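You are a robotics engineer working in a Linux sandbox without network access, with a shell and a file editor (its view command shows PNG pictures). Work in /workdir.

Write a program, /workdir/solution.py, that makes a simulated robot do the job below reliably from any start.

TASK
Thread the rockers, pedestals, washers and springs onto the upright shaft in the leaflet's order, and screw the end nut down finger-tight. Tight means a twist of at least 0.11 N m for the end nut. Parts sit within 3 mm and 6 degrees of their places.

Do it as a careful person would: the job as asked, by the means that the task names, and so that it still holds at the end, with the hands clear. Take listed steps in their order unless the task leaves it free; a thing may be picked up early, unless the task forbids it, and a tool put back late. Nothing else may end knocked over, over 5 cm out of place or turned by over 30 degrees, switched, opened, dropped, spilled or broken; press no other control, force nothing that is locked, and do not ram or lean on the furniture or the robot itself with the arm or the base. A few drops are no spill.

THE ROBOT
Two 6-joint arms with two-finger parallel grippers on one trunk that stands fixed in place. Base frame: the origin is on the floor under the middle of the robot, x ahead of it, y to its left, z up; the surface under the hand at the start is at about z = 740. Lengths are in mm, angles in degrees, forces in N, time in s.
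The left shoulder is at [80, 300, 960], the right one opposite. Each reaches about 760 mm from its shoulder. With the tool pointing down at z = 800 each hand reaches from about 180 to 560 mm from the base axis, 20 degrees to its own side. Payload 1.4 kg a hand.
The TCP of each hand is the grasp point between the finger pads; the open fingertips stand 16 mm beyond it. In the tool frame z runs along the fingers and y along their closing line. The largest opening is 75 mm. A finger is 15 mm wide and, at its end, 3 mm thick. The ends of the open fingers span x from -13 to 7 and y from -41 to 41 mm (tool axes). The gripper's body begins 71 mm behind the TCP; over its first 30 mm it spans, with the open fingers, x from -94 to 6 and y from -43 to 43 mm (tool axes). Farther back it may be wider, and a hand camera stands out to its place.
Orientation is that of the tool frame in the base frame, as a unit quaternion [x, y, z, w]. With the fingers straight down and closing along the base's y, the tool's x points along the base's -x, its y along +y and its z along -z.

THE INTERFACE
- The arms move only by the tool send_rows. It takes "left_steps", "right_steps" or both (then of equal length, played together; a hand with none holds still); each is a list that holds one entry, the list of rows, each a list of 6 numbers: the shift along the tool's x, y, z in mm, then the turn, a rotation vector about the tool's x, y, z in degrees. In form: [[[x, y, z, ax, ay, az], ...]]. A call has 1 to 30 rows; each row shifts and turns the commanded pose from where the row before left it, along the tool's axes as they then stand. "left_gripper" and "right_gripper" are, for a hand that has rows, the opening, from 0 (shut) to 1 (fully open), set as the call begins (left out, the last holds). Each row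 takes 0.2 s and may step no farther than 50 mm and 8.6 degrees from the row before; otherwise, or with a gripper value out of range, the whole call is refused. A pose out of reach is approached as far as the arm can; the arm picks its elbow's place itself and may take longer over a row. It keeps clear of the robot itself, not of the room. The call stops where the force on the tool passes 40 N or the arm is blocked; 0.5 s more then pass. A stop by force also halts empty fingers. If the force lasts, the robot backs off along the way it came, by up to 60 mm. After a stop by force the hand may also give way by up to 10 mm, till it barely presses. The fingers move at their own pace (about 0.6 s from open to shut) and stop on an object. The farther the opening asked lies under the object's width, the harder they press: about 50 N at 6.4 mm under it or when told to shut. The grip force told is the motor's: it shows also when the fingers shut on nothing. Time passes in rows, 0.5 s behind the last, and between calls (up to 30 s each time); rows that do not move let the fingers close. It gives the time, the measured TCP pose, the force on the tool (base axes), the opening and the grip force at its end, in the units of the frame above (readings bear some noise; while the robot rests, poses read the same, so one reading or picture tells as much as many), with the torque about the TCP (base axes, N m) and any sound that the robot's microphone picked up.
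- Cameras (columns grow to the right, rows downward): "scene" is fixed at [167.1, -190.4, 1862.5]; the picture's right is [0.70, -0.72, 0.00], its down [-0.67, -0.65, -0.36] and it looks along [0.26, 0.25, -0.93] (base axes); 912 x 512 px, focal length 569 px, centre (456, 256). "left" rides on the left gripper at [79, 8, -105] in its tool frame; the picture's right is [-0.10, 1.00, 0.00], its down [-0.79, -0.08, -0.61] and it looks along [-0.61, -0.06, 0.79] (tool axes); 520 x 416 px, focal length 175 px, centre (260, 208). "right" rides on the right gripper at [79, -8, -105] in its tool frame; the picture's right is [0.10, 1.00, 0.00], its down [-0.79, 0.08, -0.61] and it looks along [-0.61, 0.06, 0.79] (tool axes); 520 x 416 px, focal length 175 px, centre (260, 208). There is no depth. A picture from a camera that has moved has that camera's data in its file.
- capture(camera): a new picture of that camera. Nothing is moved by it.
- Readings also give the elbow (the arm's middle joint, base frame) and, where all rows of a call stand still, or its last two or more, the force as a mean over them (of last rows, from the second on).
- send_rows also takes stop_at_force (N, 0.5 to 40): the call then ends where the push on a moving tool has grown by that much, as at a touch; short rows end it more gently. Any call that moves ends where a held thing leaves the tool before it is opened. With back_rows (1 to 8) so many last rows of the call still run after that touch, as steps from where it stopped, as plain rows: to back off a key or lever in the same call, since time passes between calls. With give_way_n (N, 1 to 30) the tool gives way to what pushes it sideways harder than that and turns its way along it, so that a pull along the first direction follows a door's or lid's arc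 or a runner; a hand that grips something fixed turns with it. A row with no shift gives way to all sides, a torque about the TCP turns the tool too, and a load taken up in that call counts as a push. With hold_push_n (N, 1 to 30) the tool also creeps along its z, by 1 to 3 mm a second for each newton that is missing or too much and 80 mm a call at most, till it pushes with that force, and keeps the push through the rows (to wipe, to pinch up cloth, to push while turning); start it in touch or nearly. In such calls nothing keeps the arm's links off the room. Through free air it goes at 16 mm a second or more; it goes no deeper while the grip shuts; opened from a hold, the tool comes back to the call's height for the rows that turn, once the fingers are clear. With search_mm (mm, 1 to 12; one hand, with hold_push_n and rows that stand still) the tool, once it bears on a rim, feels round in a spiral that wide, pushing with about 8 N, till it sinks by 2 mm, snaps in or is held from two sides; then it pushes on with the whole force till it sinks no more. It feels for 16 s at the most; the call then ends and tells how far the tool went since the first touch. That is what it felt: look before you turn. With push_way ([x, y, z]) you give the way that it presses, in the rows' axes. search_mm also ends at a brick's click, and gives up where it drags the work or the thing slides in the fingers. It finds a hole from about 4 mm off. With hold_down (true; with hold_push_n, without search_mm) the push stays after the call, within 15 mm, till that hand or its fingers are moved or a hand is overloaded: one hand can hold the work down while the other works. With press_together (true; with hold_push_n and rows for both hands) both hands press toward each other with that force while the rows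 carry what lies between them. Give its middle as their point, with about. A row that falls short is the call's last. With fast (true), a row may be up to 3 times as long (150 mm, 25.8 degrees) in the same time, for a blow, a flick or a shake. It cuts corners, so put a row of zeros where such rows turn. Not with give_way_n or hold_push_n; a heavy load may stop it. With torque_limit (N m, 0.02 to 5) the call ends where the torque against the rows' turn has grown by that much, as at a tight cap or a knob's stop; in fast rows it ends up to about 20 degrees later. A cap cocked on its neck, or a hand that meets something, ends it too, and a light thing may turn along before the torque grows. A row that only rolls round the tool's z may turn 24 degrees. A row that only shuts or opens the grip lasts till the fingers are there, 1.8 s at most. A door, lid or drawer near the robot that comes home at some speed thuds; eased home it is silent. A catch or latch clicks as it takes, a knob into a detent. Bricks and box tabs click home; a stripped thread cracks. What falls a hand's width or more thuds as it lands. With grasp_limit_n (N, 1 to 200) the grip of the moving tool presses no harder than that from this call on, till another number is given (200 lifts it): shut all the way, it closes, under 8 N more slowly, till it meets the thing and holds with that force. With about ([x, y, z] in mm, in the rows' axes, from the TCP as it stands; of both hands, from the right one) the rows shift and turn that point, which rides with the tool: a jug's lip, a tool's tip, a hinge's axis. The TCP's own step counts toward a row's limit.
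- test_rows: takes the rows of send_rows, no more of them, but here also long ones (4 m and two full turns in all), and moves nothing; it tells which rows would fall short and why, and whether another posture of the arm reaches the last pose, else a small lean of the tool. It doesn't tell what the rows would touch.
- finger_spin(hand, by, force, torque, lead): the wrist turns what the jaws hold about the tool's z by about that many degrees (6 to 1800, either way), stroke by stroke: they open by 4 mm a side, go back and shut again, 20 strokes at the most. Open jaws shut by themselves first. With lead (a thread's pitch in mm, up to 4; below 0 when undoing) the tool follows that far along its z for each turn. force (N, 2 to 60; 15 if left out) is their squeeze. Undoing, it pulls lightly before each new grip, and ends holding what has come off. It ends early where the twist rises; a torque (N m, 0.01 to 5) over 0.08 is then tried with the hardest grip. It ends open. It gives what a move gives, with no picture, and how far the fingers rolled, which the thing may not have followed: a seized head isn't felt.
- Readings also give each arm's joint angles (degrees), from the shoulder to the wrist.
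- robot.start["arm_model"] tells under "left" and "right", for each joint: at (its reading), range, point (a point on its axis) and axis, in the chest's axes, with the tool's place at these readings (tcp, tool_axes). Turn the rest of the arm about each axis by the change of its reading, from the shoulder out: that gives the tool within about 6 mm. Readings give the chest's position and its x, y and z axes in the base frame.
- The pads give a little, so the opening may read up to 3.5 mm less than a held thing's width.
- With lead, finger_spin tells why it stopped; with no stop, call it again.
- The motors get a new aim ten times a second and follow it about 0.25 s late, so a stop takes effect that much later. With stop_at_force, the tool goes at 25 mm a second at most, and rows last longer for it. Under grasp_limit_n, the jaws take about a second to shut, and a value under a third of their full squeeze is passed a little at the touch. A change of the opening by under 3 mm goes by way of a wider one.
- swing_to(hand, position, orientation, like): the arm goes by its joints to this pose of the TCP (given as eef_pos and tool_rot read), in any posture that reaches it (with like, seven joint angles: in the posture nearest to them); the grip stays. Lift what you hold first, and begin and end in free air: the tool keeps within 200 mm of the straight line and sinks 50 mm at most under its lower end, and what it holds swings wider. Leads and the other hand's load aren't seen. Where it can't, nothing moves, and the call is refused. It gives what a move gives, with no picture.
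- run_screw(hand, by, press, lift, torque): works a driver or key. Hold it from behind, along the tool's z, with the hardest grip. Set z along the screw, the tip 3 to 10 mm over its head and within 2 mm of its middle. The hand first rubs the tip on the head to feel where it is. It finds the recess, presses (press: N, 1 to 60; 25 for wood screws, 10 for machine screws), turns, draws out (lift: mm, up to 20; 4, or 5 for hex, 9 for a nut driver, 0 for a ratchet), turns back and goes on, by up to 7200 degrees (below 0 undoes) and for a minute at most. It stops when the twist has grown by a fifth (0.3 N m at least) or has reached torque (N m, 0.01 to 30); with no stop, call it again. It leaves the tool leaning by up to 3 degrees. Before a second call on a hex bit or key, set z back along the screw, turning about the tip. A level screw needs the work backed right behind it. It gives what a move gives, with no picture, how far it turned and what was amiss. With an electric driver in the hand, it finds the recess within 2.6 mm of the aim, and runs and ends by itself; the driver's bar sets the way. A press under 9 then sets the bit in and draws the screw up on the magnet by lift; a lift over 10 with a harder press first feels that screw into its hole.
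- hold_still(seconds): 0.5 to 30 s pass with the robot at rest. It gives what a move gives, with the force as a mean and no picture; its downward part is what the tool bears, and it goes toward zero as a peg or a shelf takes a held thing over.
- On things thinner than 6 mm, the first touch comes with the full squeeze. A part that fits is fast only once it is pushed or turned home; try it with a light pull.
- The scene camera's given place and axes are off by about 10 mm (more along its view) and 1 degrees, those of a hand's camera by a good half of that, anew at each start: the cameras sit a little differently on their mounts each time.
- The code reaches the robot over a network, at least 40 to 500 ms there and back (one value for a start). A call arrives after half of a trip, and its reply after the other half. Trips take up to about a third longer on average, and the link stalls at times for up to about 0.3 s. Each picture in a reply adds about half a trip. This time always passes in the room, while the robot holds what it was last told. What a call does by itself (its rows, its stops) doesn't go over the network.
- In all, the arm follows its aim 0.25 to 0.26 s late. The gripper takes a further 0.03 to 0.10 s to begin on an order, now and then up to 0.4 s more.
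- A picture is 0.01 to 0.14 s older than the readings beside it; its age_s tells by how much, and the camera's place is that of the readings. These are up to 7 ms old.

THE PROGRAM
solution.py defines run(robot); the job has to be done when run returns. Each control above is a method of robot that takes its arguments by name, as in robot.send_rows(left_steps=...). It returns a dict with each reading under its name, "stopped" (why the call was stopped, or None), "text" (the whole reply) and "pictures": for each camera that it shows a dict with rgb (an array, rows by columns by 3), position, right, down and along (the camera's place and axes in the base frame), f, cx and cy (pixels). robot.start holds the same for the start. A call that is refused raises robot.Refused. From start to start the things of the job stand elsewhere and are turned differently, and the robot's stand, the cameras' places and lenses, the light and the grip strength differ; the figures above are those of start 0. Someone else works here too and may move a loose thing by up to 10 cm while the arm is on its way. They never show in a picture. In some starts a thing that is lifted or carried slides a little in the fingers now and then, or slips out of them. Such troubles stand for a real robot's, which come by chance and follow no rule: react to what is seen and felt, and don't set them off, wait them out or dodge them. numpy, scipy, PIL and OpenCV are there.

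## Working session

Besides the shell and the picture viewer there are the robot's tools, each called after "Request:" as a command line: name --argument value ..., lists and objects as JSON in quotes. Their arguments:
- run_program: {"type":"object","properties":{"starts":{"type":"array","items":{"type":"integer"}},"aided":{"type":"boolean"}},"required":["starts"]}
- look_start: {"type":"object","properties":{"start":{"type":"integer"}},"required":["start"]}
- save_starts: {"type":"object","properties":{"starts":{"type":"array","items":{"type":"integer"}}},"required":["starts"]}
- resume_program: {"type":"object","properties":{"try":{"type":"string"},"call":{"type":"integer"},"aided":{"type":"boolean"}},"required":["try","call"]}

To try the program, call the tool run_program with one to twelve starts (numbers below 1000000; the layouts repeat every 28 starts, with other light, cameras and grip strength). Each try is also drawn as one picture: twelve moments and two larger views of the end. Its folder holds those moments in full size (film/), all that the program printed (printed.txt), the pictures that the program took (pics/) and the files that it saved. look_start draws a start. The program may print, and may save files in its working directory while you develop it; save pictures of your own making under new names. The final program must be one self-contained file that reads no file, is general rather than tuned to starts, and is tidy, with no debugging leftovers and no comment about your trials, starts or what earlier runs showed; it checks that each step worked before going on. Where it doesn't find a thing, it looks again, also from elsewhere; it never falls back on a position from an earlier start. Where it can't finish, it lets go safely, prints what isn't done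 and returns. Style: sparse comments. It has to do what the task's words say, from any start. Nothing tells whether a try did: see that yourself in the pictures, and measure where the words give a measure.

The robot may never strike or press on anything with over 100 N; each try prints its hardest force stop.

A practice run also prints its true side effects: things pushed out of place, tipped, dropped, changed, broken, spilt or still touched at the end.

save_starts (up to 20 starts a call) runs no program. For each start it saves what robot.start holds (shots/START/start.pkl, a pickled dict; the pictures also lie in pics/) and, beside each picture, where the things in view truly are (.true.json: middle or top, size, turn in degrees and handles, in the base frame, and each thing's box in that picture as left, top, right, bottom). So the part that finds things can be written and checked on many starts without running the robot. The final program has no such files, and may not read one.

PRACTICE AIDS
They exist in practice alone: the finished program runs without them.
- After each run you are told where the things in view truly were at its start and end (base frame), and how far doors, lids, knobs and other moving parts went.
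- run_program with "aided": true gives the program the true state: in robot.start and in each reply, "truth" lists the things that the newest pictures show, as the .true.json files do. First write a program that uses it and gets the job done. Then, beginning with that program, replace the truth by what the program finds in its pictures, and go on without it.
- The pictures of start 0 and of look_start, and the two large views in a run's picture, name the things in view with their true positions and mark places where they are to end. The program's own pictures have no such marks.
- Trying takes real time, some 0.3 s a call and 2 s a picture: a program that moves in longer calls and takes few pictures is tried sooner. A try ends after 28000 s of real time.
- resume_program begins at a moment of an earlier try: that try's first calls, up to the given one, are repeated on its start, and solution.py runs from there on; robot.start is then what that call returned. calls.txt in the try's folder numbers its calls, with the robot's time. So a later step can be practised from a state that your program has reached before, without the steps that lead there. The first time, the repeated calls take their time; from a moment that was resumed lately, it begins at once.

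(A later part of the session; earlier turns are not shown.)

```bash
cd /workdir; cat src/a_geometry.py src/b_shapes.py src/c_view.py
```

```text
"""Stacks the rocker shaft and screws its end nut down. Lengths in mm, angles in degrees."""
from contextlib import suppress
from copy import copy
from dataclasses import dataclass, field, replace
from itertools import product

import cv2
import numpy as np
from scipy.sparse.csgraph import dijkstra
from scipy.spatial import ConvexHull
from scipy.spatial.transform import Rotation

TABLE = 740.0
UP = np.array([0.0, 0.0, 1.0])


class Trouble(Exception):
    """A step did not work; the caller may look again and retry."""


# ---------------------------------------------------------------- geometry

def norm(v):
    return np.linalg.norm(v, axis=-1)


def unit(v):
    return v / np.maximum(norm(v), 1e-9)[..., None]


def wrap(angle, period=360.0):
    return (angle + period / 2) % period - period / 2


def rotation(vector):
    return Rotation.from_rotvec(vector, degrees=True).as_matrix()


def turn_of(R):
    return Rotation.from_matrix(R).as_rotvec(degrees=True)


def about(axis, angle):
    """Rotation matrices about one axis, for any array of angles."""
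    a = np.radians(angle)[..., None, None]
    K = np.cross(np.eye(3), axis)
    return np.eye(3) + np.sin(a) * K + (1 - np.cos(a)) * (K @ K)


def angle_about(axis, a, b):
    return np.degrees(np.arctan2(np.cross(a, b) @ axis, (a * b).sum(-1) - (a @ axis) * (b @ axis)))


def apply(R, v):
    return (R @ np.asarray(v, float)[..., None])[..., 0]


def yawed(angle):
    return about(UP, angle)


def yaw_of(R):
    return np.degrees(np.arctan2(R[..., 1, 0], R[..., 0, 0]))


def forward(heading):
    return yawed(heading)[..., 0]


def tool(heading, tilt):
    """Fingers leaning forward from straight down by tilt, with their closing line level."""
    return yawed(heading) @ about([0, -1, 0], tilt) @ np.diag([-1.0, 1.0, -1.0])


def heading_of(R):
    return np.degrees(np.arctan2(-R[..., 0, 1], R[..., 1, 1]))


def tilt_of(R):
    return np.degrees(np.arctan2(-R[..., 2, 0], -R[..., 2, 2]))


def grid(*axes):
    return [a.ravel().astype(float) for a in np.meshgrid(*axes, indexing="ij")]


def circle(radius, n=32):
    return radius * forward(np.arange(n) * 360 / n)[:, :2]


def box(x0, x1, y0, y1):
    return np.array([[x0, y0], [x1, y0], [x1, y1], [x0, y1]], float)


def level(outline, z):
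    return np.c_[outline, np.full(len(outline), float(z))]


def prism(outline, z0, z1):
    return np.vstack([level(outline, z0), level(outline, z1)])


def rod(x, z, radius, y0, y1, n=12):
    return prism(circle(radius, n) + [x, z], y0, y1)[:, [0, 2, 1]]


class Chain:
    """Forward and inverse kinematics of one arm, for arrays of poses."""
    JOINTS = [0, 1, 3, 4, 5, 6]

    def __init__(self, model, chest):
        self.at, self.range, point, axis = (
            np.array(model[key], float)[self.JOINTS] for key in ("at", "range", "point", "axis"))
        self.point, self.axis = point + chest, unit(axis)
        self.tcp = np.array(model["tcp"]) + chest
        self.R = Rotation.from_matrix(np.array(model["tool_axes"]).T).as_matrix()
        self.wrist = self.point[5] + self.axis[5] * ((self.point[4] - self.point[5]) @ self.axis[5])

    def frames(self, q):
        """TCP, tool axes, and each joint's point and axis."""
        R, t = np.broadcast_to(np.eye(3), q.shape[:-1] + (3, 3)), np.zeros(3)
        points, axes = [], []
        for i in range(6):
            points.append(R @ self.point[i] + t)
            axes.append(R @ self.axis[i])
            R = R @ about(self.axis[i], q[..., i] - self.at[i])
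            t = points[-1] - R @ self.point[i]
        return R @ self.tcp + t, R @ self.R, np.stack(points, -2), np.stack(axes, -2)

    def pose(self, q):
        return self.frames(q)[:2]

    def solve(self, p, R):
        """Joint angles, elbow up; a pose out of reach gives a straight elbow."""
        P, A, n = self.point, self.axis, self.axis[1]
        R = R @ self.R.T
        wrist = p + R @ (self.wrist - self.tcp) - P[0]
        d1 = angle_about(A[0], self.wrist - P[0], wrist)
        back = about(A[0], -d1)
        R, wrist = back @ R, apply(back, wrist) + P[0]
        along = R @ A[5]
        d5 = (np.degrees(np.arcsin(np.clip(along @ n, -1, 1)) - np.arcsin(A[5] @ n))
              * np.sign(np.cross(A[4], A[5]) @ n))
        bent = about(A[4], d5)
        pitch = angle_about(n, bent @ A[5], along)
        pitched = about(n, pitch)
        d6 = angle_about(A[5], A[4], apply(np.swapaxes(pitched @ bent, -1, -2), R @ A[4]))
        goal = wrist - pitched @ (self.wrist - P[3]) - P[1]
        upper, fore = P[2] - P[1], P[3] - P[2]
        cosine = (norm(goal) ** 2 - upper @ upper - fore @ fore) / (2 * norm(upper) * norm(fore))
        d3 = np.degrees(np.arccos(np.clip(cosine, -1, 1))) - angle_about(n, upper, fore)
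        d2 = angle_about(n, upper + about(n, d3) @ fore, goal)
        return self.at + np.stack(np.broadcast_arrays(d1, d2, d3, wrap(pitch - d2 - d3), d5, d6), -1)

    def margin(self, q):
        """Degrees to the nearest joint limit or to a nearly straight elbow."""
        low = self.range[:, 0] + [0, 0, 22, 0, 4, 0]
        high = self.range[:, 1] - [0, 0, 10, 0, 4, 0]
        return np.minimum(q - low, high - q).min(-1)


# ---------------------------------------------------------------- shapes

ANY, STEEL, GREEN, WARM, COPPER, BRASS = range(1, 7)


class Shape:
    """Convex pieces, each of one material, with flat marks on them and creases to follow."""

    def __init__(self, pieces, marks=(), creases=(), period=360, faint=()):
        self.materials = [material for material, _ in pieces]
        self.pieces = [np.asarray(points, float) for _, points in pieces]
        self.marks, self.period, self.faint = marks, period, faint
        self.points = np.vstack(self.pieces)
        self.middle = (self.points.min(0) + self.points.max(0)) / 2
        self.radius = norm(self.points - self.middle).max()
        self.height = self.points[:, 2].max()
        planes = [np.unique(ConvexHull(p).equations.round(5), axis=0) for p in self.pieces]
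        self.planes = np.vstack(planes)
        self.first = np.cumsum([0] + [len(p) for p in planes[:-1]])
        self.starts = np.vstack([np.zeros((0, 3)), *creases])
        self.ends = np.vstack([np.zeros((0, 3))] + [np.roll(c, -1, 0) for c in creases])

    def hides(self, eye, points, grow=0.0):
        """Which points lie behind or inside the shape, all in its own frame."""
        rays = points - eye
        normal, offset = self.planes[:, :3], self.planes[:, 3] - grow
        slope = rays @ normal.T
        slope[np.abs(slope) < 1e-9] = 1e-9
        along = -(normal @ eye + offset) / slope
        enter = np.maximum.reduceat(np.where(slope < 0, along, -np.inf), self.first, 1)
        leave = np.minimum.reduceat(np.where(slope > 0, along, np.inf), self.first, 1)
        return ((enter < leave) & (enter < 1 - 0.4 / norm(rays)[:, None]) & (leave > 0)).any(1)

    def distance(self, points):
        return np.maximum.reduceat(points @ self.planes[:, :3].T + self.planes[:, 3], self.first, 1).min(1)

    def edges(self, view, R, t, gap=2.0):
        """Points on the visible outlines and creases, with their normals in the picture."""
        starts, ends = [self.starts], [self.ends]
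        for k, piece in enumerate(self.pieces):
            pixels, depth = view.project(piece @ R.T + t)
            if k not in self.faint and depth.min() > 15:
                hull = cv2.convexHull(pixels.astype(np.float32), returnPoints=False).ravel()
                starts.append(piece[hull])
                ends.append(piece[np.roll(hull, -1)])
        a, b = np.vstack(starts), np.vstack(ends)
        (ua, za), (ub, zb) = view.project(a @ R.T + t), view.project(b @ R.T + t)
        size = np.where(np.minimum(za, zb) > 15, np.minimum(norm(ub - ua), 600), 0)
        steps = np.arange(gap / 2, size.sum(), gap)
        i = np.minimum(np.searchsorted(np.cumsum(size), steps), len(size) - 1)
        points = b[i] - ((np.cumsum(size)[i] - steps) / size[i])[:, None] * (b - a)[i]
        normals = unit((ub - ua)[i])[:, ::-1] * [1, -1]
        seen = ~self.hides(R.T @ (view.eye - t), points, -0.15)
        return points[seen], normals[seen]

    def paint(self, view, R, t, corner, size):
        """The materials as the view would show them, in a window of the picture."""
        image = np.zeros((size[1], size[0]), np.uint8)
        eye = R.T @ (view.eye - t)
        layers = [(norm(p.mean(0) - eye), m, p) for m, p in zip(self.materials, self.pieces)]
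        layers.sort(key=lambda layer: (layer[1] == ANY, -layer[0]))
        layers += [(0, m, p) for m, p, side in self.marks if side * (eye[2] - p[0, 2]) > 0]
        for _, material, points in layers:
            pixels, depth = view.project(points @ R.T + t)
            if depth.min() > 5:
                pixels = np.clip(pixels - corner - 0.5, -2000, 2000)
                pixels += 0.4 * unit(pixels.mean(0) - pixels)
                hull = cv2.convexHull((pixels * 16).astype(np.int32))
                cv2.fillConvexPoly(image, hull, material, shift=4)
        return image


def faces(outline, height):
    return [level(outline, 0), level(outline, height)]


def bore(material, radius, height):
    return [(material, face, side) for face, side in zip(faces(circle(radius), height), (-1, 1))]


def make_rocker():
    pieces = [prism(circle(15), 0, 18),
              prism([[12, 8], [43, 3], [47, -1], [38, -4], [12, -8.5]], 3, 15),
              prism([[37.5, -4], [47, -1], [46.5, -7.5], [42, -9.3], [38.5, -8.3]], 3, 15),
              prism([[-12, 7.5], [-25, 6], [-25, -6], [-12, -7.5]], 3.5, 14.5),
              rod(-28, 9, 6, -6, 7), rod(-28, 9, 6.6, 7, 12, 6), rod(-28, 9, 3.6, -14.5, 19)]
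    return Shape([(STEEL, p) for p in pieces], bore(ANY, 12.5, 18) + bore(WARM, 9.5, 18),
                 faces(circle(15), 18) + faces(circle(11), 18))


def make_pedestal(nipple):
    arch = circle(16)[:17]
    pieces = [(STEEL, prism(np.vstack([arch, [[-16, -20], [16, -20]]]), 0, 22)),
              (STEEL, prism(box(-27, 27, -31, -20), 0, 22))]
    if nipple:
        pieces += [(BRASS, rod(0, 11, 7.8, 16, 25, 6)), (BRASS, rod(0, 11, 4.3, 25, 36))]
    foot = [[-16, -20], [-27, -20], [-27, -31], [27, -31], [27, -20], [16, -20]]
    return Shape(pieces, bore(ANY, 10.8, 22), faces(np.vstack([arch, foot]), 22) + faces(circle(10.8), 22))


def make_fixture():
    corner = [[47, 57], [-47, 57], [-47, -57], [47, -57]]
    plate = np.vstack([circle(8, 16)[np.arange(4 * k, 4 * k + 5) % 16] + corner[k] for k in range(4)])
    shaft = np.vstack([prism(circle(9.5), 36, 270), level(circle(7.5), 272)])
    pieces = [(STEEL, prism(plate, 0, 10)), (STEEL, prism(circle(23), 10, 22)), (STEEL, prism(circle(19), 22, 33)),
              (STEEL, prism(circle(15.5), 33, 36)), (ANY, shaft), (ANY, prism(circle(5.9), 272, 288))]
    return Shape(pieces, creases=[level(plate, 10)], period=180, faint=(2, 3))


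def make_rack():
    board = box(-22, 22, -126, 126)
    pegs = [prism(circle(12.25) + peg[:2], 6.5, 16) for peg in PEGS]
    return Shape([(WARM, p) for p in [prism(board, 0, 6.5)] + pegs], creases=[level(board, 6.5)],
                 period=180, faint=range(1, 6))


def make_hand(width):
    """The fingers and the body behind them, in the tool's frame."""
    finger = np.array([[5, 0, 14], [-5, 0, 14], [8, 0, 7], [-10, 0, 7], [5, 3, 14], [-5, 3, 14], [8, 5, 6],
                       [-59, 0, -65], [13, 0, -65], [13, 29, -65], [-59, 29, -65]]) + [0, width / 2, 0]
    body = prism(box(-94, 12, -50, 50), -130, -64)
    return Shape([(STEEL, finger), (STEEL, finger * [1, -1, 1]), (STEEL, body)], faint=(2,))


PEGS = np.array([[0, 52 * k, 16] for k in range(-2, 3)], float)
HEX = circle(11, 6)
SHAPES = {
    "rocker": make_rocker(),
    "pedestal": make_pedestal(False),
    "oil pedestal": make_pedestal(True),
    "spring": Shape([(GREEN, prism(circle(13), 0, 24))], bore(ANY, 9, 24), period=0),
    "washer": Shape([(COPPER, prism(circle(16), 0, 2))], bore(ANY, 10.5, 2), faces(circle(10), 2), period=0),
    "nut": Shape([(BRASS, prism(circle(13), 0, 2)), (BRASS, prism(HEX, 2, 15))], bore(ANY, 5.5, 15),
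                 [level(HEX, 15)] + faces(circle(5.6), 15), period=60),
    "fixture": make_fixture(),
    "rack": make_rack(),
}
COLLAR, SHOULDER, TIP = TABLE + 36, TABLE + 272, TABLE + 288


# ---------------------------------------------------------------- pictures

def ramp(value, low, high):
    return np.clip((value - low) / (high - low), 0, 1)


def blur(image, sigma):
    return cv2.GaussianBlur(image, (0, 0), sigma)


@dataclass(eq=False)
class Sighting:
    """A shape's pose in one view, with the picture's edges that bear it out."""
    view: "View"
    name: str
    R: np.ndarray
    t: np.ndarray
    points: np.ndarray = None
    normals: np.ndarray = None
    pixels: np.ndarray = None
    weights: np.ndarray = None
    support: float = 0.0

    @property
    def shape(self):
        return SHAPES[self.name]


class View:
    """One picture of a hand's camera; its arm sets the pose."""

    def __init__(self, picture, arm, joints):
        self.arm, self.joints, self.slack = arm, joints, np.zeros(6)
        self.eye = self.R = self.tool = self.motion = self.table = self.rates = None
        self.f, self.centre = picture["f"], np.array([picture["cx"], picture["cy"]])
        self.rgb = np.asarray(picture["rgb"], np.uint8)
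        self.size = np.array(self.rgb.shape[1::-1])
        self.blind = np.zeros(self.rgb.shape[:2], bool)
        red, green, blue = cv2.split(blur(self.rgb.astype(np.float32), 0.6))
        self.contrast = np.dstack([(red + green + blue) / 3, 2 * blur(red - blue, 0.6),
                                   3 * blur(green - (red + blue) / 2, 0.6)])

    def project(self, points):
        d = (points - self.eye) @ self.R
        return self.centre + self.f * d[..., :2] / np.maximum(d[..., 2:], 1e-3), d[..., 2]

    def on_plane(self, pixels, z):
        rays = np.concatenate([(pixels - self.centre) / self.f, np.ones_like(pixels[..., :1])], -1) @ self.R.T
        return self.eye + rays * ((z - self.eye[2]) / np.minimum(rays[..., 2], -1e-3))[..., None]

    def sample(self, image, pixels):
        at = np.clip(pixels - 0.5, -5, 2000).astype(np.float32)
        return cv2.remap(image, at[..., 0], at[..., 1], cv2.INTER_LINEAR, borderMode=cv2.BORDER_REPLICATE)

    def shows(self, points):
        pixels, depth = self.project(points)
        inside = ((pixels > 3) & (pixels < self.size - 3)).all(-1) & (depth > 20)
        index = np.where(inside[..., None], pixels, 0).astype(int)
        return inside & ~self.blind[index[..., 1], index[..., 0]]

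    def mask(self, shape, R, t, margin):
        cover = shape.paint(self, R, t, np.zeros(2), self.size)
        return cv2.dilate(cover, np.ones((2 * margin + 1,) * 2, np.uint8)) > 0

    def read_colours(self):
        """Rates each pixel for each material, by its colour against the table's."""
        red, green, blue = cv2.split(np.log(blur(self.rgb.astype(np.float32), 0.7) + 8))
        tint = np.dstack([red - blue, green - (red + blue) / 2])
        spots = self.on_plane(np.dstack(np.meshgrid(*map(np.arange, self.size))) + 0.5, TABLE)
        near = (np.abs(spots[..., :2] - [500, 0]) < [260, 520]).all(-1) & ~self.blind
        candidates = tint[near if near.sum() > 500 else ~self.blind]
        warmer = candidates[candidates[:, 0] > np.percentile(candidates[:, 0], 85) - 0.17]
        tint -= np.median(warmer, 0)
        plain = ((np.abs(tint) < [0.13, 0.05]).all(-1) & ~self.blind).astype(np.float32)
        small = cv2.resize(np.dstack([tint[..., 0] * plain, plain]), None, fx=0.25, fy=0.25,
                           interpolation=cv2.INTER_AREA)
        drift = cv2.resize(blur(small, 5), tuple(self.size))
        a, b = tint[..., 0] - drift[..., 0] / (drift[..., 1] + 0.05), tint[..., 1]
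        yellow = ramp(b / np.maximum(a, 0.05), 0.25, 0.32)
        rates = {STEEL: ramp(-a, 0.07, 0.17) * ramp(b, 0.15, 0.08),
                 GREEN: ramp(b - 0.5 * np.maximum(a, 0), 0.03, 0.13),
                 WARM: ramp(a, 0.06, 0.16),
                 COPPER: ramp(a, 0.25, 0.4) * (1 - yellow),
                 BRASS: ramp(a, 0.1, 0.25) * yellow}
        self.table = (1 - np.max(list(rates.values()), 0)) * ~self.blind
        self.rates = {material: (2 * rate - 1) * ~self.blind for material, rate in rates.items()}

    def window(self, shape, R, t, pad):
        pixels, depth = self.project(shape.points @ R.T + t)
        low = np.clip(pixels.min(0) - pad, 0, self.size).astype(int)
        high = np.clip(pixels.max(0) + pad + 1, 0, self.size).astype(int)
        if depth.min() < 10 or (high - low).min() <= 2 * pad:
            return None
        return low, high - low, np.s_[low[1]:high[1], low[0]:high[0]]

    def judge(self, shape, R, t):
        """Agreement of colours: as a sum, as a mean, the table's share around, and the share in sight."""
        window = self.window(shape, R, t, 5)
        if window is None:
            return 0.0, -1.0, 0.0, 0.0
        corner, size, cut = window
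        image, seen = shape.paint(self, R, t, corner, size), ~self.blind[cut]
        total = sum(self.rates[m][cut][image == m].sum() for m in self.rates)
        near, far = (cv2.dilate(image, np.ones((n, n), np.uint8)) > 0 for n in (5, 9))
        around = self.table[cut][far & ~near].sum() / max((far & ~near & seen).sum(), 1)
        body = np.vstack([p for m, p in zip(shape.materials, shape.pieces) if m != ANY])
        return total, total / max(((image > ANY) & seen).sum(), 1), around, self.shows(body @ R.T + t).mean()

    def slide(self, shape, R, t, reach):
        """Best agreement of colours as the shape slides over the picture, and the shift in pixels."""
        window = self.window(shape, R, t, 1)
        if window is None:
            return -np.inf, np.zeros(2)
        corner, size, _ = window
        image = shape.paint(self, R, t, corner, size)
        low, high = np.maximum(corner - reach, 0), np.minimum(corner + size + reach, self.size)
        score = sum(cv2.matchTemplate(self.rates[m][low[1]:high[1], low[0]:high[0]],
                                      (image == m).astype(np.float32), cv2.TM_CCORR)
                    for m in self.rates if m in shape.materials or any(m == mark[0] for mark in shape.marks))
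        _, best, _, at = cv2.minMaxLoc(score)
        return best, low + at - corner

    def brightness(self, points):
        return np.log(np.median(self.sample(self.contrast, self.project(points)[0][None])[0, :, 0]) + 8)

    def gradient(self, points, normals):
        """How far a point's image moves along its normal as the point moves."""
        pixels, depth = self.project(points)
        return (np.c_[self.f * normals, -((pixels - self.centre) * normals).sum(1)] / depth[:, None]) @ self.R.T

    def slopes(self, pixels, normals, reach):
        """Steps of half a pixel along each normal, and the relative contrast at them."""
        span = np.ceil(reach + 2)
        steps = np.arange(-span, span + 0.01, 0.5)
        profile = self.sample(self.contrast, pixels[:, None] + steps[:, None] * normals[:, None])
        return steps[2:-2], norm(profile[:, 3:-1] - profile[:, 1:-3]) / (profile[..., :1].mean(1) + 14)

    def match(self, pixels, normals, reach):
        """Distance to the likeliest edge along each normal, and how distinct that edge is."""
        steps, slope = self.slopes(pixels, normals, reach)
        before, peak, after = slope[:, :-2], slope[:, 1:-1], slope[:, 2:]
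        at = steps[1:-1] + np.clip(0.25 * (after - before) / np.maximum(2 * peak - before - after, 1e-6), -0.3, 0.3)
        distinct = np.where((peak >= before) & (peak > after), peak ** 2 / (peak ** 2 + 0.06 ** 2), 0)
        best = np.arange(len(pixels)), (distinct * np.sqrt(peak) * np.exp(-1.5 * (at / reach) ** 2)).argmax(1)
        return at[best], distinct[best]

    def vote(self, pixels, normals, J):
        """The move, within twice the leeway, that lays the most points on edges."""
        _, sizes, ways = np.linalg.svd(J / np.sqrt(len(J)), full_matrices=False)
        counts = np.minimum(np.ceil(3.5 * sizes[:3]), [12, 12, 5]).astype(int)
        moves = np.column_stack(grid(*(np.linspace(-2, 2, 2 * n + 1) for n in counts))) @ ways[:3]
        offsets = np.clip(moves @ J.T, -20, 20)
        steps, slope = self.slopes(pixels, normals, np.abs(offsets).max())
        peak = slope / np.maximum(cv2.dilate(slope, np.ones((1, 5), np.uint8)), 1e-6)
        strength = peak ** 3 * slope ** 2 / (slope ** 2 + 0.08 ** 2)
        votes = strength[np.arange(len(J)), np.round(2 * (offsets - steps[0])).astype(int)].mean(1)
        return moves[(votes - 0.01 * norm(moves) ** 2).argmax()]

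    def track(self, name, R, t, spread, screens=(), axes=np.eye(3), reaches=(2.5, 2.0, 1.5)):
        """Moves a shape onto the picture's edges. spread: leeway in mm and degrees along the given axes."""
        shape, seen = SHAPES[name], Sighting(self, name, R, t)
        basis = np.kron(np.eye(2), axes) * spread
        move = np.zeros(6)
        for reach in (None, *reaches):
            points, normals = shape.edges(self, seen.R, seen.t, 2.0 if reach else 3.0)
            placed = points @ seen.R.T + seen.t
            free = self.shows(placed)
            for screen, Rs, ts in screens:
                free &= ~screen.hides(Rs.T @ (self.eye - ts), (placed - ts) @ Rs, 1.0)
            if free.sum() < 8:
                return Sighting(self, name, R, t)
            points, normals, placed = points[free], normals[free], placed[free]
            pixels = self.project(placed)[0]
            J = self.gradient(placed, normals)
            J = np.c_[J, np.radians(np.cross(placed - seen.t, J))] @ basis
            if reach is None:
                move += self.vote(pixels, normals, J)
            else:
                offset, distinct = self.match(pixels, normals, reach)
                # Rounded edges look a little smaller than they are.
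                offset += 0.17 * np.sign(((pixels - self.project(seen.t + seen.R @ shape.middle)[0]) * normals).sum(1))
                step, trust = np.zeros(6), 4 * min(1, 30 / len(points))
                for _ in range(4):
                    weights = trust * distinct / (1 + ((offset - J @ step) / (0.35 * reach)) ** 2)
                    step = np.linalg.solve((J.T * weights) @ J + np.eye(6), (J.T * weights) @ offset - move)
                move += step
                seen.points, seen.normals, seen.weights = points, normals, weights
                seen.pixels = pixels + offset[:, None] * normals
                seen.support = (distinct * (np.abs(offset - J @ step) < 1)).mean()
            seen.R, seen.t = rotation((basis @ move)[3:]) @ R, t + (basis @ move)[:3]
        return seen

    def seeds(self, materials, scale):
        """Places on the table where a patch of these materials of about this size stands out."""
        cell = max(3, scale / 4)
        x, y = np.meshgrid(np.arange(180, 860, cell), np.arange(-680, 680, cell))
        spots = np.dstack([x, y, np.full(x.shape, TABLE + 10)])
        sharp = self.shows(spots) & (norm(spots - self.eye) < min(2.6 * (self.eye[2] - TABLE), 300 + 22 * scale))
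        rate = np.max([self.rates[m] for m in materials], 0)
        patch = np.maximum(self.sample(rate, self.project(spots)[0]), 0) * sharp
        peak = blur(patch, scale / cell) - blur(patch, 2.2 * scale / cell)
        found = (peak == cv2.dilate(peak, np.ones((7, 7), np.uint8))) & (peak > 0.13)
        table = blur(self.sample(self.table, self.project(spots)[0]) * sharp, 3 * scale / cell)
        return spots[found & (table > 0.15)]

    def place(self, name, rest, spot, reach):
        """The best match of a shape, resting one way, near a spot on the table."""
        shape = SHAPES[name]
        period = shape.period if rest[2, 2] ** 2 > 0.9 else 360
        z = TABLE - (shape.points @ rest[2]).min()
        shift = int(reach * self.f / self.project(spot)[1]) + 2

        def attempt(yaw):
            R = yawed(yaw) @ rest
            t = np.r_[(spot - R @ shape.middle)[:2], z]
            score, moved = self.slide(shape, R, t, shift)
            return score, yaw, R, self.on_plane(self.project(t + 8 * UP)[0] + moved, z + 8) - 8 * UP

        step = min(20, 1000 / shape.radius)
        best = max((attempt(yaw) for yaw in np.arange(0, max(period, 1), step)), key=lambda a: a[0])
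        for part in (2, 4) if period else ():
            best = max([best] + [attempt(best[1] + way * step / part) for way in (-1, 1)], key=lambda a: a[0])
        return best[0], best[2], best[3]

    def detect(self, wanted):
        """Everything in the picture that matches one of the wanted (shape, way of resting) pairs."""
        found, taken, seeds = [], np.zeros_like(self.blind), {}
        for name, rest in wanted:
            if SEEDS[name] not in seeds:
                seeds[SEEDS[name]] = self.seeds(*SEEDS[name])
            for spot in seeds[SEEDS[name]]:
                score, R, t = self.place(name, rest, spot, 0.55 * min(SHAPES[name].radius, 130))
                if score > 8:
                    _, mean, around, share = self.judge(SHAPES[name], R, t)
                    if mean > 0.35 and around > 0.55 and share > 0.65:
                        found.append((score, name, R, t))
        sightings = []
        for _, name, R, t in sorted(found, key=lambda f: -f[0]):
            cover = self.mask(SHAPES[name], R, t, 0)
            if taken[cover].mean() < 0.35:
                leeway = 3 + SHAPES[name].radius / 20
                seen = self.track(name, R, t, [leeway, leeway, 1, 1, 1, 8])
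                if seen.support > 0.3:
                    taken |= cover
                    sightings.append(seen)
        return sightings


SEEDS = {"fixture": ((STEEL,), 36), "rack": ((WARM,), 22), "rocker": ((STEEL, COPPER), 12),
         "pedestal": ((STEEL, COPPER), 12), "oil pedestal": ((STEEL, COPPER), 12),
         "spring": ((GREEN,), 9), "washer": ((COPPER,), 11), "nut": ((BRASS,), 8)}
```

```bash
cd /workdir; cat src/d_arm.py src/e_bench.py
```

```text
# ---------------------------------------------------------------- arms

FINGER = np.array([[4, 2, 12.5, 2.5], [-4, 2, 12.5, 2.5], [4, 3, 4, 4], [-8, 3, 4, 4], [4, 5, -8, 6], [-15, 5, -8, 6],
                   [2, 8, -24, 9], [-23, 8, -24, 9], [-2, 12, -46, 14], [-34, 12, -46, 14]], float)
BODY = np.array([[-80, 29, -85, 15], [-80, -29, -85, 15], [-80, 0, -85, 15], [-8, 29, -85, 15], [-8, -29, -85, 15],
                 [-44, 0, -112, 48], [-44, 0, -150, 42], [35, 0, -125, 20], [72, 10, -118, 24], [72, -10, -118, 24]], float)
FULL_OPENING = 75.0
WAIST_PLAY = 0.13
SAG = np.array([0, 0.35, 0.1, 1.0, 1.0, 0]) / 300
MOST_BIAS = np.array([9, 9, 18, 4, 4, 4])


def axes_of(picture):
    return Rotation.from_matrix(np.c_[picture["right"], picture["down"], picture["along"]]).as_matrix()


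class Arm:
    """One arm. Poses are true ones: the readings are corrected by the errors that the survey finds."""

    def __init__(self, robot, name):
        start = robot.start
        self.robot, self.name, self.side = robot, name, 1 if name == "left" else -1
        self.chain = Chain(start["arm_model"][name], np.array(start["chest position"]))
        self.error = np.zeros(16)
        self.offsets, self.base, self.camera_shift, self.camera_turn, self.softness = np.split(self.error, [6, 9, 12, 15])
        self.waist = self.chain.at[0]
        self.take(start)
        p, R = self.aim = self.reading
        picture = start["pictures"][name]
        self.eye, self.lens = R.T @ (picture["position"] - p), R.T @ axes_of(picture)
        self.bias, self.astray = np.zeros(6), False

    def take(self, reply):
        self.width = reply[self.name + "_gripper_width"]
        self.read(np.array(reply[self.name + "_eef_pos"]), Rotation.from_quat(reply[self.name + "_tool_rot"]).as_matrix())

    def read(self, p, R):
        self.reading, self.motors = (p, R), self.chain.solve(p, R)
        self.waist = np.clip(self.waist, self.motors[0] - WAIST_PLAY, self.motors[0] + WAIST_PLAY)

    def sag(self, q):
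        """How far the hand's weight usually bends each joint, beyond what it does at the start."""
        def levers(q):
            p, R, points, axes = self.chain.frames(q)
            return (np.cross(UP, (p + R @ [-30, 0, -110])[..., None, :] - points) * axes).sum(-1)
        return SAG * (levers(q) - levers(self.chain.at))

    def drift(self, q):
        return self.offsets + (1 + self.softness) * self.sag(q)

    @property
    def joints(self):
        return np.r_[self.waist, self.motors[1:]] + self.drift(self.motors)

    @property
    def pose(self):
        return self.place(self.joints)

    def place(self, q):
        p, R = self.chain.pose(q)
        return p + self.base, R

    def solve(self, p, R):
        return self.chain.solve(p - self.base, R)

    def margin(self, q):
        return np.minimum(self.chain.margin(q), self.chain.margin(q - self.offsets))

    def spheres(self, q, width):
        """Centres and radii of spheres that cover the fingers, the hand, the wrist and the forearm."""
        p, R, points, _ = self.chain.frames(q)
        fingers = np.concatenate([FINGER, FINGER * [1, -1, 1, 1]])
        spread = np.sign(fingers[:, 1:2]) * [0, 0.5, 0] * np.asarray(width, float)[..., None, None]
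        elbow, bend, motor = (points[..., i, :] for i in (2, 3, 4))
        wrist = p + R @ self.chain.R.T @ (self.chain.wrist - self.chain.tcp)
        links = [wrist, 1.5 * motor - 0.5 * wrist] + [bend + share * (elbow - bend) for share in (0, 0.25, 0.5)]
        hand = [p[..., None, :] + local @ np.swapaxes(R, -1, -2) for local in (fingers[:, :3] + spread, BODY[:, :3])]
        return (np.concatenate(hand + [np.stack(links, -2)], -2) + self.base,
                np.r_[fingers[:, 3], BODY[:, 3], 40, 42, 52, 45, 45])

    def locate(self, view):
        """Sets the view's pose, and how that changes with this arm's errors."""
        p, R, points, axes = self.chain.frames(view.joints + self.drift(view.joints))
        eye = p + R @ (self.eye + self.camera_shift)
        view.eye = eye + self.base + view.slack[:3]
        view.R = rotation(view.slack[3:]) @ R @ rotation(self.camera_turn) @ self.lens
        view.tool = p + self.base, R
        by_joint = np.c_[np.radians(np.cross(axes, eye - points)), axes].T
        view.motion = np.c_[by_joint, np.eye(6, 3), np.kron(np.eye(2), R), by_joint @ self.sag(view.joints)]

    def look(self, picture=None):
        picture = picture or self.robot.capture(camera=self.name)["pictures"][self.name]
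        R = axes_of(picture) @ self.lens.T
        self.read(picture["position"] - R @ self.eye, R)
        view = View(picture, self, np.r_[self.waist, self.motors[1:]])
        self.locate(view)
        view.blind = view.mask(make_hand(self.width), *view.tool[::-1], 4 if self.error.any() else 8)
        return view

    def send(self, poses, step, opening=None, **options):
        """Plays rows through poses as the arm reads them; returns why it stopped, if it did."""
        rows = []
        for p, R in poses:
            p0, R0 = self.aim
            turn = turn_of(R0.T @ R)
            n = int(max(norm(p - p0) / step, norm(turn) / 8.4)) + 1
            rows += [np.r_[(R0 @ rotation(turn * k / n)).T @ (p - p0) / n, turn / n].tolist() for k in range(n)]
            self.aim = p, R
        if opening is not None:
            options[self.name + "_gripper"] = float(np.clip(opening / FULL_OPENING, 0, 1))
        for first in range(0, len(rows), 30):
            reply = self.robot.send_rows(**{self.name + "_steps": [rows[first:first + 30]]}, **options)
            self.take(reply)
            if reply["stopped"] or "out of reach" in reply["text"]:
                short = norm(self.aim[0] - self.reading[0]) > 25
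                self.aim, self.bias, self.astray = self.reading, np.zeros(6), True
                return reply["stopped"] or ("it fell short" if short else None)
        return None

    def anchor(self):
        """Makes the commanded pose known again, which a stop or a row out of reach leaves in doubt."""
        self.take(self.robot.hold_still(seconds=0.5))
        p, R = self.aim = self.reading
        self.astray = False
        with suppress(self.robot.Refused):
            self.take(self.robot.swing_to(hand=self.name, position=p.tolist(), like=np.insert(self.motors, 2, 0).tolist(),
                                          orientation=Rotation.from_matrix(R).as_quat().tolist()))

    def command(self, p, R):
        q = self.solve(p, R)
        p, R = self.chain.pose(q - self.drift(q))
        return p + self.bias[:3], rotation(self.bias[3:]) @ R

    def go(self, *poses, step=25.0, **options):
        """Straight moves through true poses."""
        stopped = self.send([self.command(p, R) for p, R in poses], step, **options)
        if stopped:
            raise Trouble(f"the {self.name} arm stopped: {stopped}")

    def sweep(self, path, step=36.0, **options):
        """A move through joint angles, from free air."""
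        if self.astray:
            self.anchor()
        dense = np.vstack([np.linspace(a, b, 40) for a, b in zip(path, path[1:])])
        dense -= self.drift(dense)
        p, R = self.chain.pose(dense)
        turns = norm(turn_of(np.swapaxes(R[:-1], 1, 2) @ R[1:]))
        rows = np.r_[0, np.cumsum(np.maximum(norm(np.diff(p, axis=0)) / step, turns / 7.5)) + 1e-6]
        marks = np.r_[np.linspace(0, rows[-1], int(rows[-1]) + 2)[1:-1], max(rows[-1] - 0.25, 0), rows[-1]]
        q = np.stack([np.interp(np.sort(marks), rows, column) for column in dense.T], -1)
        self.bias = np.zeros(6)
        stopped = self.send(zip(*self.chain.pose(q)), 49.0, **options)
        if stopped:
            raise Trouble(f"the {self.name} arm stopped: {stopped}")
        swings = dense[:, 0] - dense[-1, 0]
        for swing in swings[np.abs(swings) > 1][-1:]:
            self.waist = self.motors[0] + WAIST_PLAY * np.sign(swing)

    def miss(self, p, R):
        here, axes = self.pose
        return np.r_[p - here, turn_of(R @ axes.T)]

    def trim(self, p, R, axes=(1, 1, 1)):
        """Leads the command by what the soft joints fall short of this pose."""
        gain = np.r_[0.85 * np.array(axes), 0.6, 0.6, 0.6]
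        self.bias = np.clip(self.bias + gain * self.miss(p, R), -MOST_BIAS, MOST_BIAS)

    def settle(self, p, R, within, tries=3):
        """Creeps up to a pose; an axis with an infinite tolerance is left alone."""
        for _ in range(tries):
            miss = self.miss(p, R)
            if (np.abs(miss[:3]) < within).all() and norm(miss[3:]) < 1.2:
                break
            self.trim(p, R, np.isfinite(within))
            self.go((p, R), step=5)

    def lower(self, p, R, height=14.0):
        """Comes down to a pose, the last part slowly and with the joints' lag allowed for."""
        self.go((p + (height + 8) * UP, R), (p + height * UP, R), step=16)
        self.trim(p + height * UP, R)
        self.go((p, R), step=5)

    def grip(self, opening, force=None):
        options = {} if force is None else {"grasp_limit_n": force}
        self.send([self.aim], 1.0, opening, **options)
        return self.width

    def let_go(self, opening):
        """Eases the joints first, so that the hand doesn't spring aside as it opens."""
        self.bias = np.zeros(6)
        self.send([self.reading], 8.0)
        self.grip(opening, 200)


# ---------------------------------------------------------------- the bench

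CELLS = np.dstack(np.meshgrid(np.arange(150.0, 960, 10), np.arange(-750.0, 760, 10), [TABLE], indexing="ij"))


@dataclass(eq=False)
class Thing:
    name: str
    R: np.ndarray
    t: np.ndarray
    sightings: list = field(default_factory=list)
    kind: str = ""

    @property
    def shape(self):
        return SHAPES[self.name]

    @property
    def middle(self):
        return self.t + self.R @ self.shape.middle


def at_cells(image, points):
    index = np.round((points[..., :2] - CELLS[0, 0, :2]) / 10).astype(int)
    index = np.clip(index, 0, np.array(image.shape) - 1)
    return image[index[..., 0], index[..., 1]]


def distance_from(cells):
    return 10 * cv2.distanceTransform((~cells).astype(np.uint8), cv2.DIST_L2, 5) - 5


class Bench:
    """What is known to stand on the table, and how the arms get around it."""

    def __init__(self, robot):
        self.arms = [Arm(robot, "left"), Arm(robot, "right")]
        self.things, self.gone, self.stack, self.fixture = [], [], [], None
        self.bare = np.zeros(CELLS.shape[:2], bool)
        self.to_wall = self.to_edge = np.full(CELLS.shape[:2], 1e3)

    @property
    def top(self):
        return COLLAR + sum(part.shape.height for part in self.stack)

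    def on_axis(self, z):
        return np.r_[self.fixture.t[:2], z]

    def forget(self, thing):
        self.things.remove(thing)
        self.gone.append(thing)

    def map_table(self, views):
        """Whatever lies beyond the table that has been seen counts as a wall."""
        for view in views:
            sharp = view.shows(CELLS) & (norm(CELLS - view.eye) < 3.2 * (view.eye[2] - TABLE))
            self.bare |= sharp & (view.sample(view.table, view.project(CELLS)[0]) > 0.7)
        table = self.bare.copy()
        for thing in self.things:
            table |= thing.shape.distance((CELLS.reshape(-1, 3) + UP - thing.t) @ thing.R).reshape(table.shape) < 25
        table = cv2.morphologyEx(table.astype(np.uint8), cv2.MORPH_OPEN, np.ones((3, 3), np.uint8))
        table = cv2.morphologyEx(table, cv2.MORPH_CLOSE, np.ones((9, 9), np.uint8))
        _, patches = cv2.connectedComponents(table, connectivity=4)
        table = patches == at_cells(patches, self.fixture.t)
        self.to_edge = distance_from(~table)
        self.to_wall = distance_from(~table & (CELLS[..., 0] > 600))

    def clearance(self, arm, q, width, skip=(), load=None, landing=False):
        """The least gap between the arm and its surroundings, for each row of joint angles."""
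        centres, radii = arm.spheres(q, width)
        if load is not None:
            p, R = arm.place(q)
            points = load.shape.points[::len(load.shape.points) // 24] @ load.R.T + load.t
            centres = np.concatenate([p[:, None] + points @ np.swapaxes(R, 1, 2), centres], 1)
            radii = np.r_[np.full(len(points), 2.0), radii]
        x, y, z = np.moveaxis(centres, -1, 0)
        low = landing & (radii < 7)
        gaps = np.min([z - TABLE + 60 * low, np.maximum(x - 170, z - 930), arm.side * y + 290, 630 - np.abs(y),
                       np.maximum(at_cells(self.to_wall, centres), z - 1070)], 0)
        for thing in self.things + self.stack:
            if thing not in skip:
                near = norm(centres - thing.middle) < thing.shape.radius + 40 + radii
                near &= z - radii < (thing.shape.points @ thing.R[2]).max() + thing.t[2] + 40
                gaps[near] = np.minimum(gaps[near], thing.shape.distance((centres[near] - thing.t) @ thing.R))
        return np.minimum((gaps - radii).min(1), 40)

    def route(self, arm, goal, width, load=None, gap=16.0):
        """Joint angles to pass on a clear way to the goal."""
        start = arm.joints
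        ends = self.clearance(arm, np.array([start, goal]), width, load=load)
        near = []
        for p, R in map(arm.place, (start, goal)):
            back, rise = grid([0, 70, 140], [-60, 0, 60, 130])
            near.append(arm.solve(p - back[:, None] * forward(heading_of(R)) + rise[:, None] * UP, R))
        x, y, z, heading = grid([330, 430], [0, 170, 320], [860, 1000], [-60, -10])
        far = arm.solve(np.c_[x, arm.side * y, z], tool(arm.side * heading, 35))
        nodes = np.vstack([start, goal, *near, far])
        free = (arm.margin(nodes) > 0) & (self.clearance(arm, nodes, width, load=load) > gap)
        nodes = nodes[np.r_[True, True, free[2:]]]
        places = arm.place(nodes)[0]
        length = norm(places[:, None] - places) + 2 * norm(nodes[:, None] - nodes) + 30
        checked = set()
        while True:
            cost, before = dijkstra(length, indices=1, return_predecessors=True)
            if not np.isfinite(cost[0]):
                raise Trouble(f"no clear way for the {arm.name} arm")
            way = [0]
            while way[-1] != 1:
                way.append(before[way[-1]])
            legs = [leg for leg in zip(way, way[1:]) if leg not in checked]
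            if not legs:
                return nodes[way]
            for a, b in legs:
                q = np.linspace(nodes[a], nodes[b], int(length[a, b] / 20) + 2)
                eased = (ends + 0.15 * norm(arm.place(q)[0][:, None] - places[:2])).min(1) - 1.5
                checked.add((a, b))
                if (self.clearance(arm, q, width, load=load) < np.minimum(gap, eased)).any():
                    length[a, b] = length[b, a] = np.inf
                    break

    def travel(self, arm, p, R, opening=None, load=None, gap=16.0):
        """Takes one arm to a pose, with the other one out of its way."""
        for other in self.arms:
            if other is not arm:
                self.park(other)
        way = self.route(arm, arm.solve(p, R), max(arm.width, opening or 0), load, gap)
        arm.sweep(way, 36.0 if load is None else 28.0, opening=opening)

    def park(self, arm):
        p, R = parking(arm)
        if norm(arm.pose[0] - p) > 50:
            arm.sweep(self.route(arm, arm.solve(p, R), FULL_OPENING), opening=FULL_OPENING)

    def look_at(self, spot, arms=None, height=210.0, gap=25.0):
        """A picture from a clear place that shows this spot of the table."""
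        heading, tilt = grid(np.arange(-105, 106, 15), [0, 12, 24, 36])
        R = tool(heading, tilt)
        eye = np.r_[spot[:2], TABLE + height] - height * np.tan(np.radians(tilt + 16))[:, None] * forward(heading)
        choices = []
        for arm in arms or self.arms:
            p = eye - R @ arm.eye
            q = arm.solve(p, R)
            score = 0.5 * np.minimum(arm.margin(q), 25) - tilt - 0.04 * norm(p - arm.pose[0])
            usable = (arm.margin(q) > 4) & (self.clearance(arm, q, FULL_OPENING) > gap)
            choices += [(score[i], arm, p[i], R[i]) for i in np.flatnonzero(usable)]
        if not choices:
            return None
        _, arm, p, R = max(choices, key=lambda choice: choice[0])
        self.travel(arm, p, R, FULL_OPENING, gap=gap)
        return arm.look()

    def screens(self, view, thing, load=None):
        """The things that may hide a part of this one."""
        ray, (p, R) = unit(thing.middle - view.eye), view.tool
        held = [] if load is None else [(load.shape, R @ load.R, p + R @ load.t)]
        return held + [(other.shape, other.R, other.t) for other in self.things + self.stack if other is not thing
                       and norm(np.cross(other.middle - view.eye, ray)) < other.shape.radius + thing.shape.radius
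                       and (other.middle - thing.middle) @ ray < other.shape.radius + thing.shape.radius]


def parking(arm):
    return np.array([330.0, arm.side * 400, 930]), tool(arm.side * 20, 10)
```

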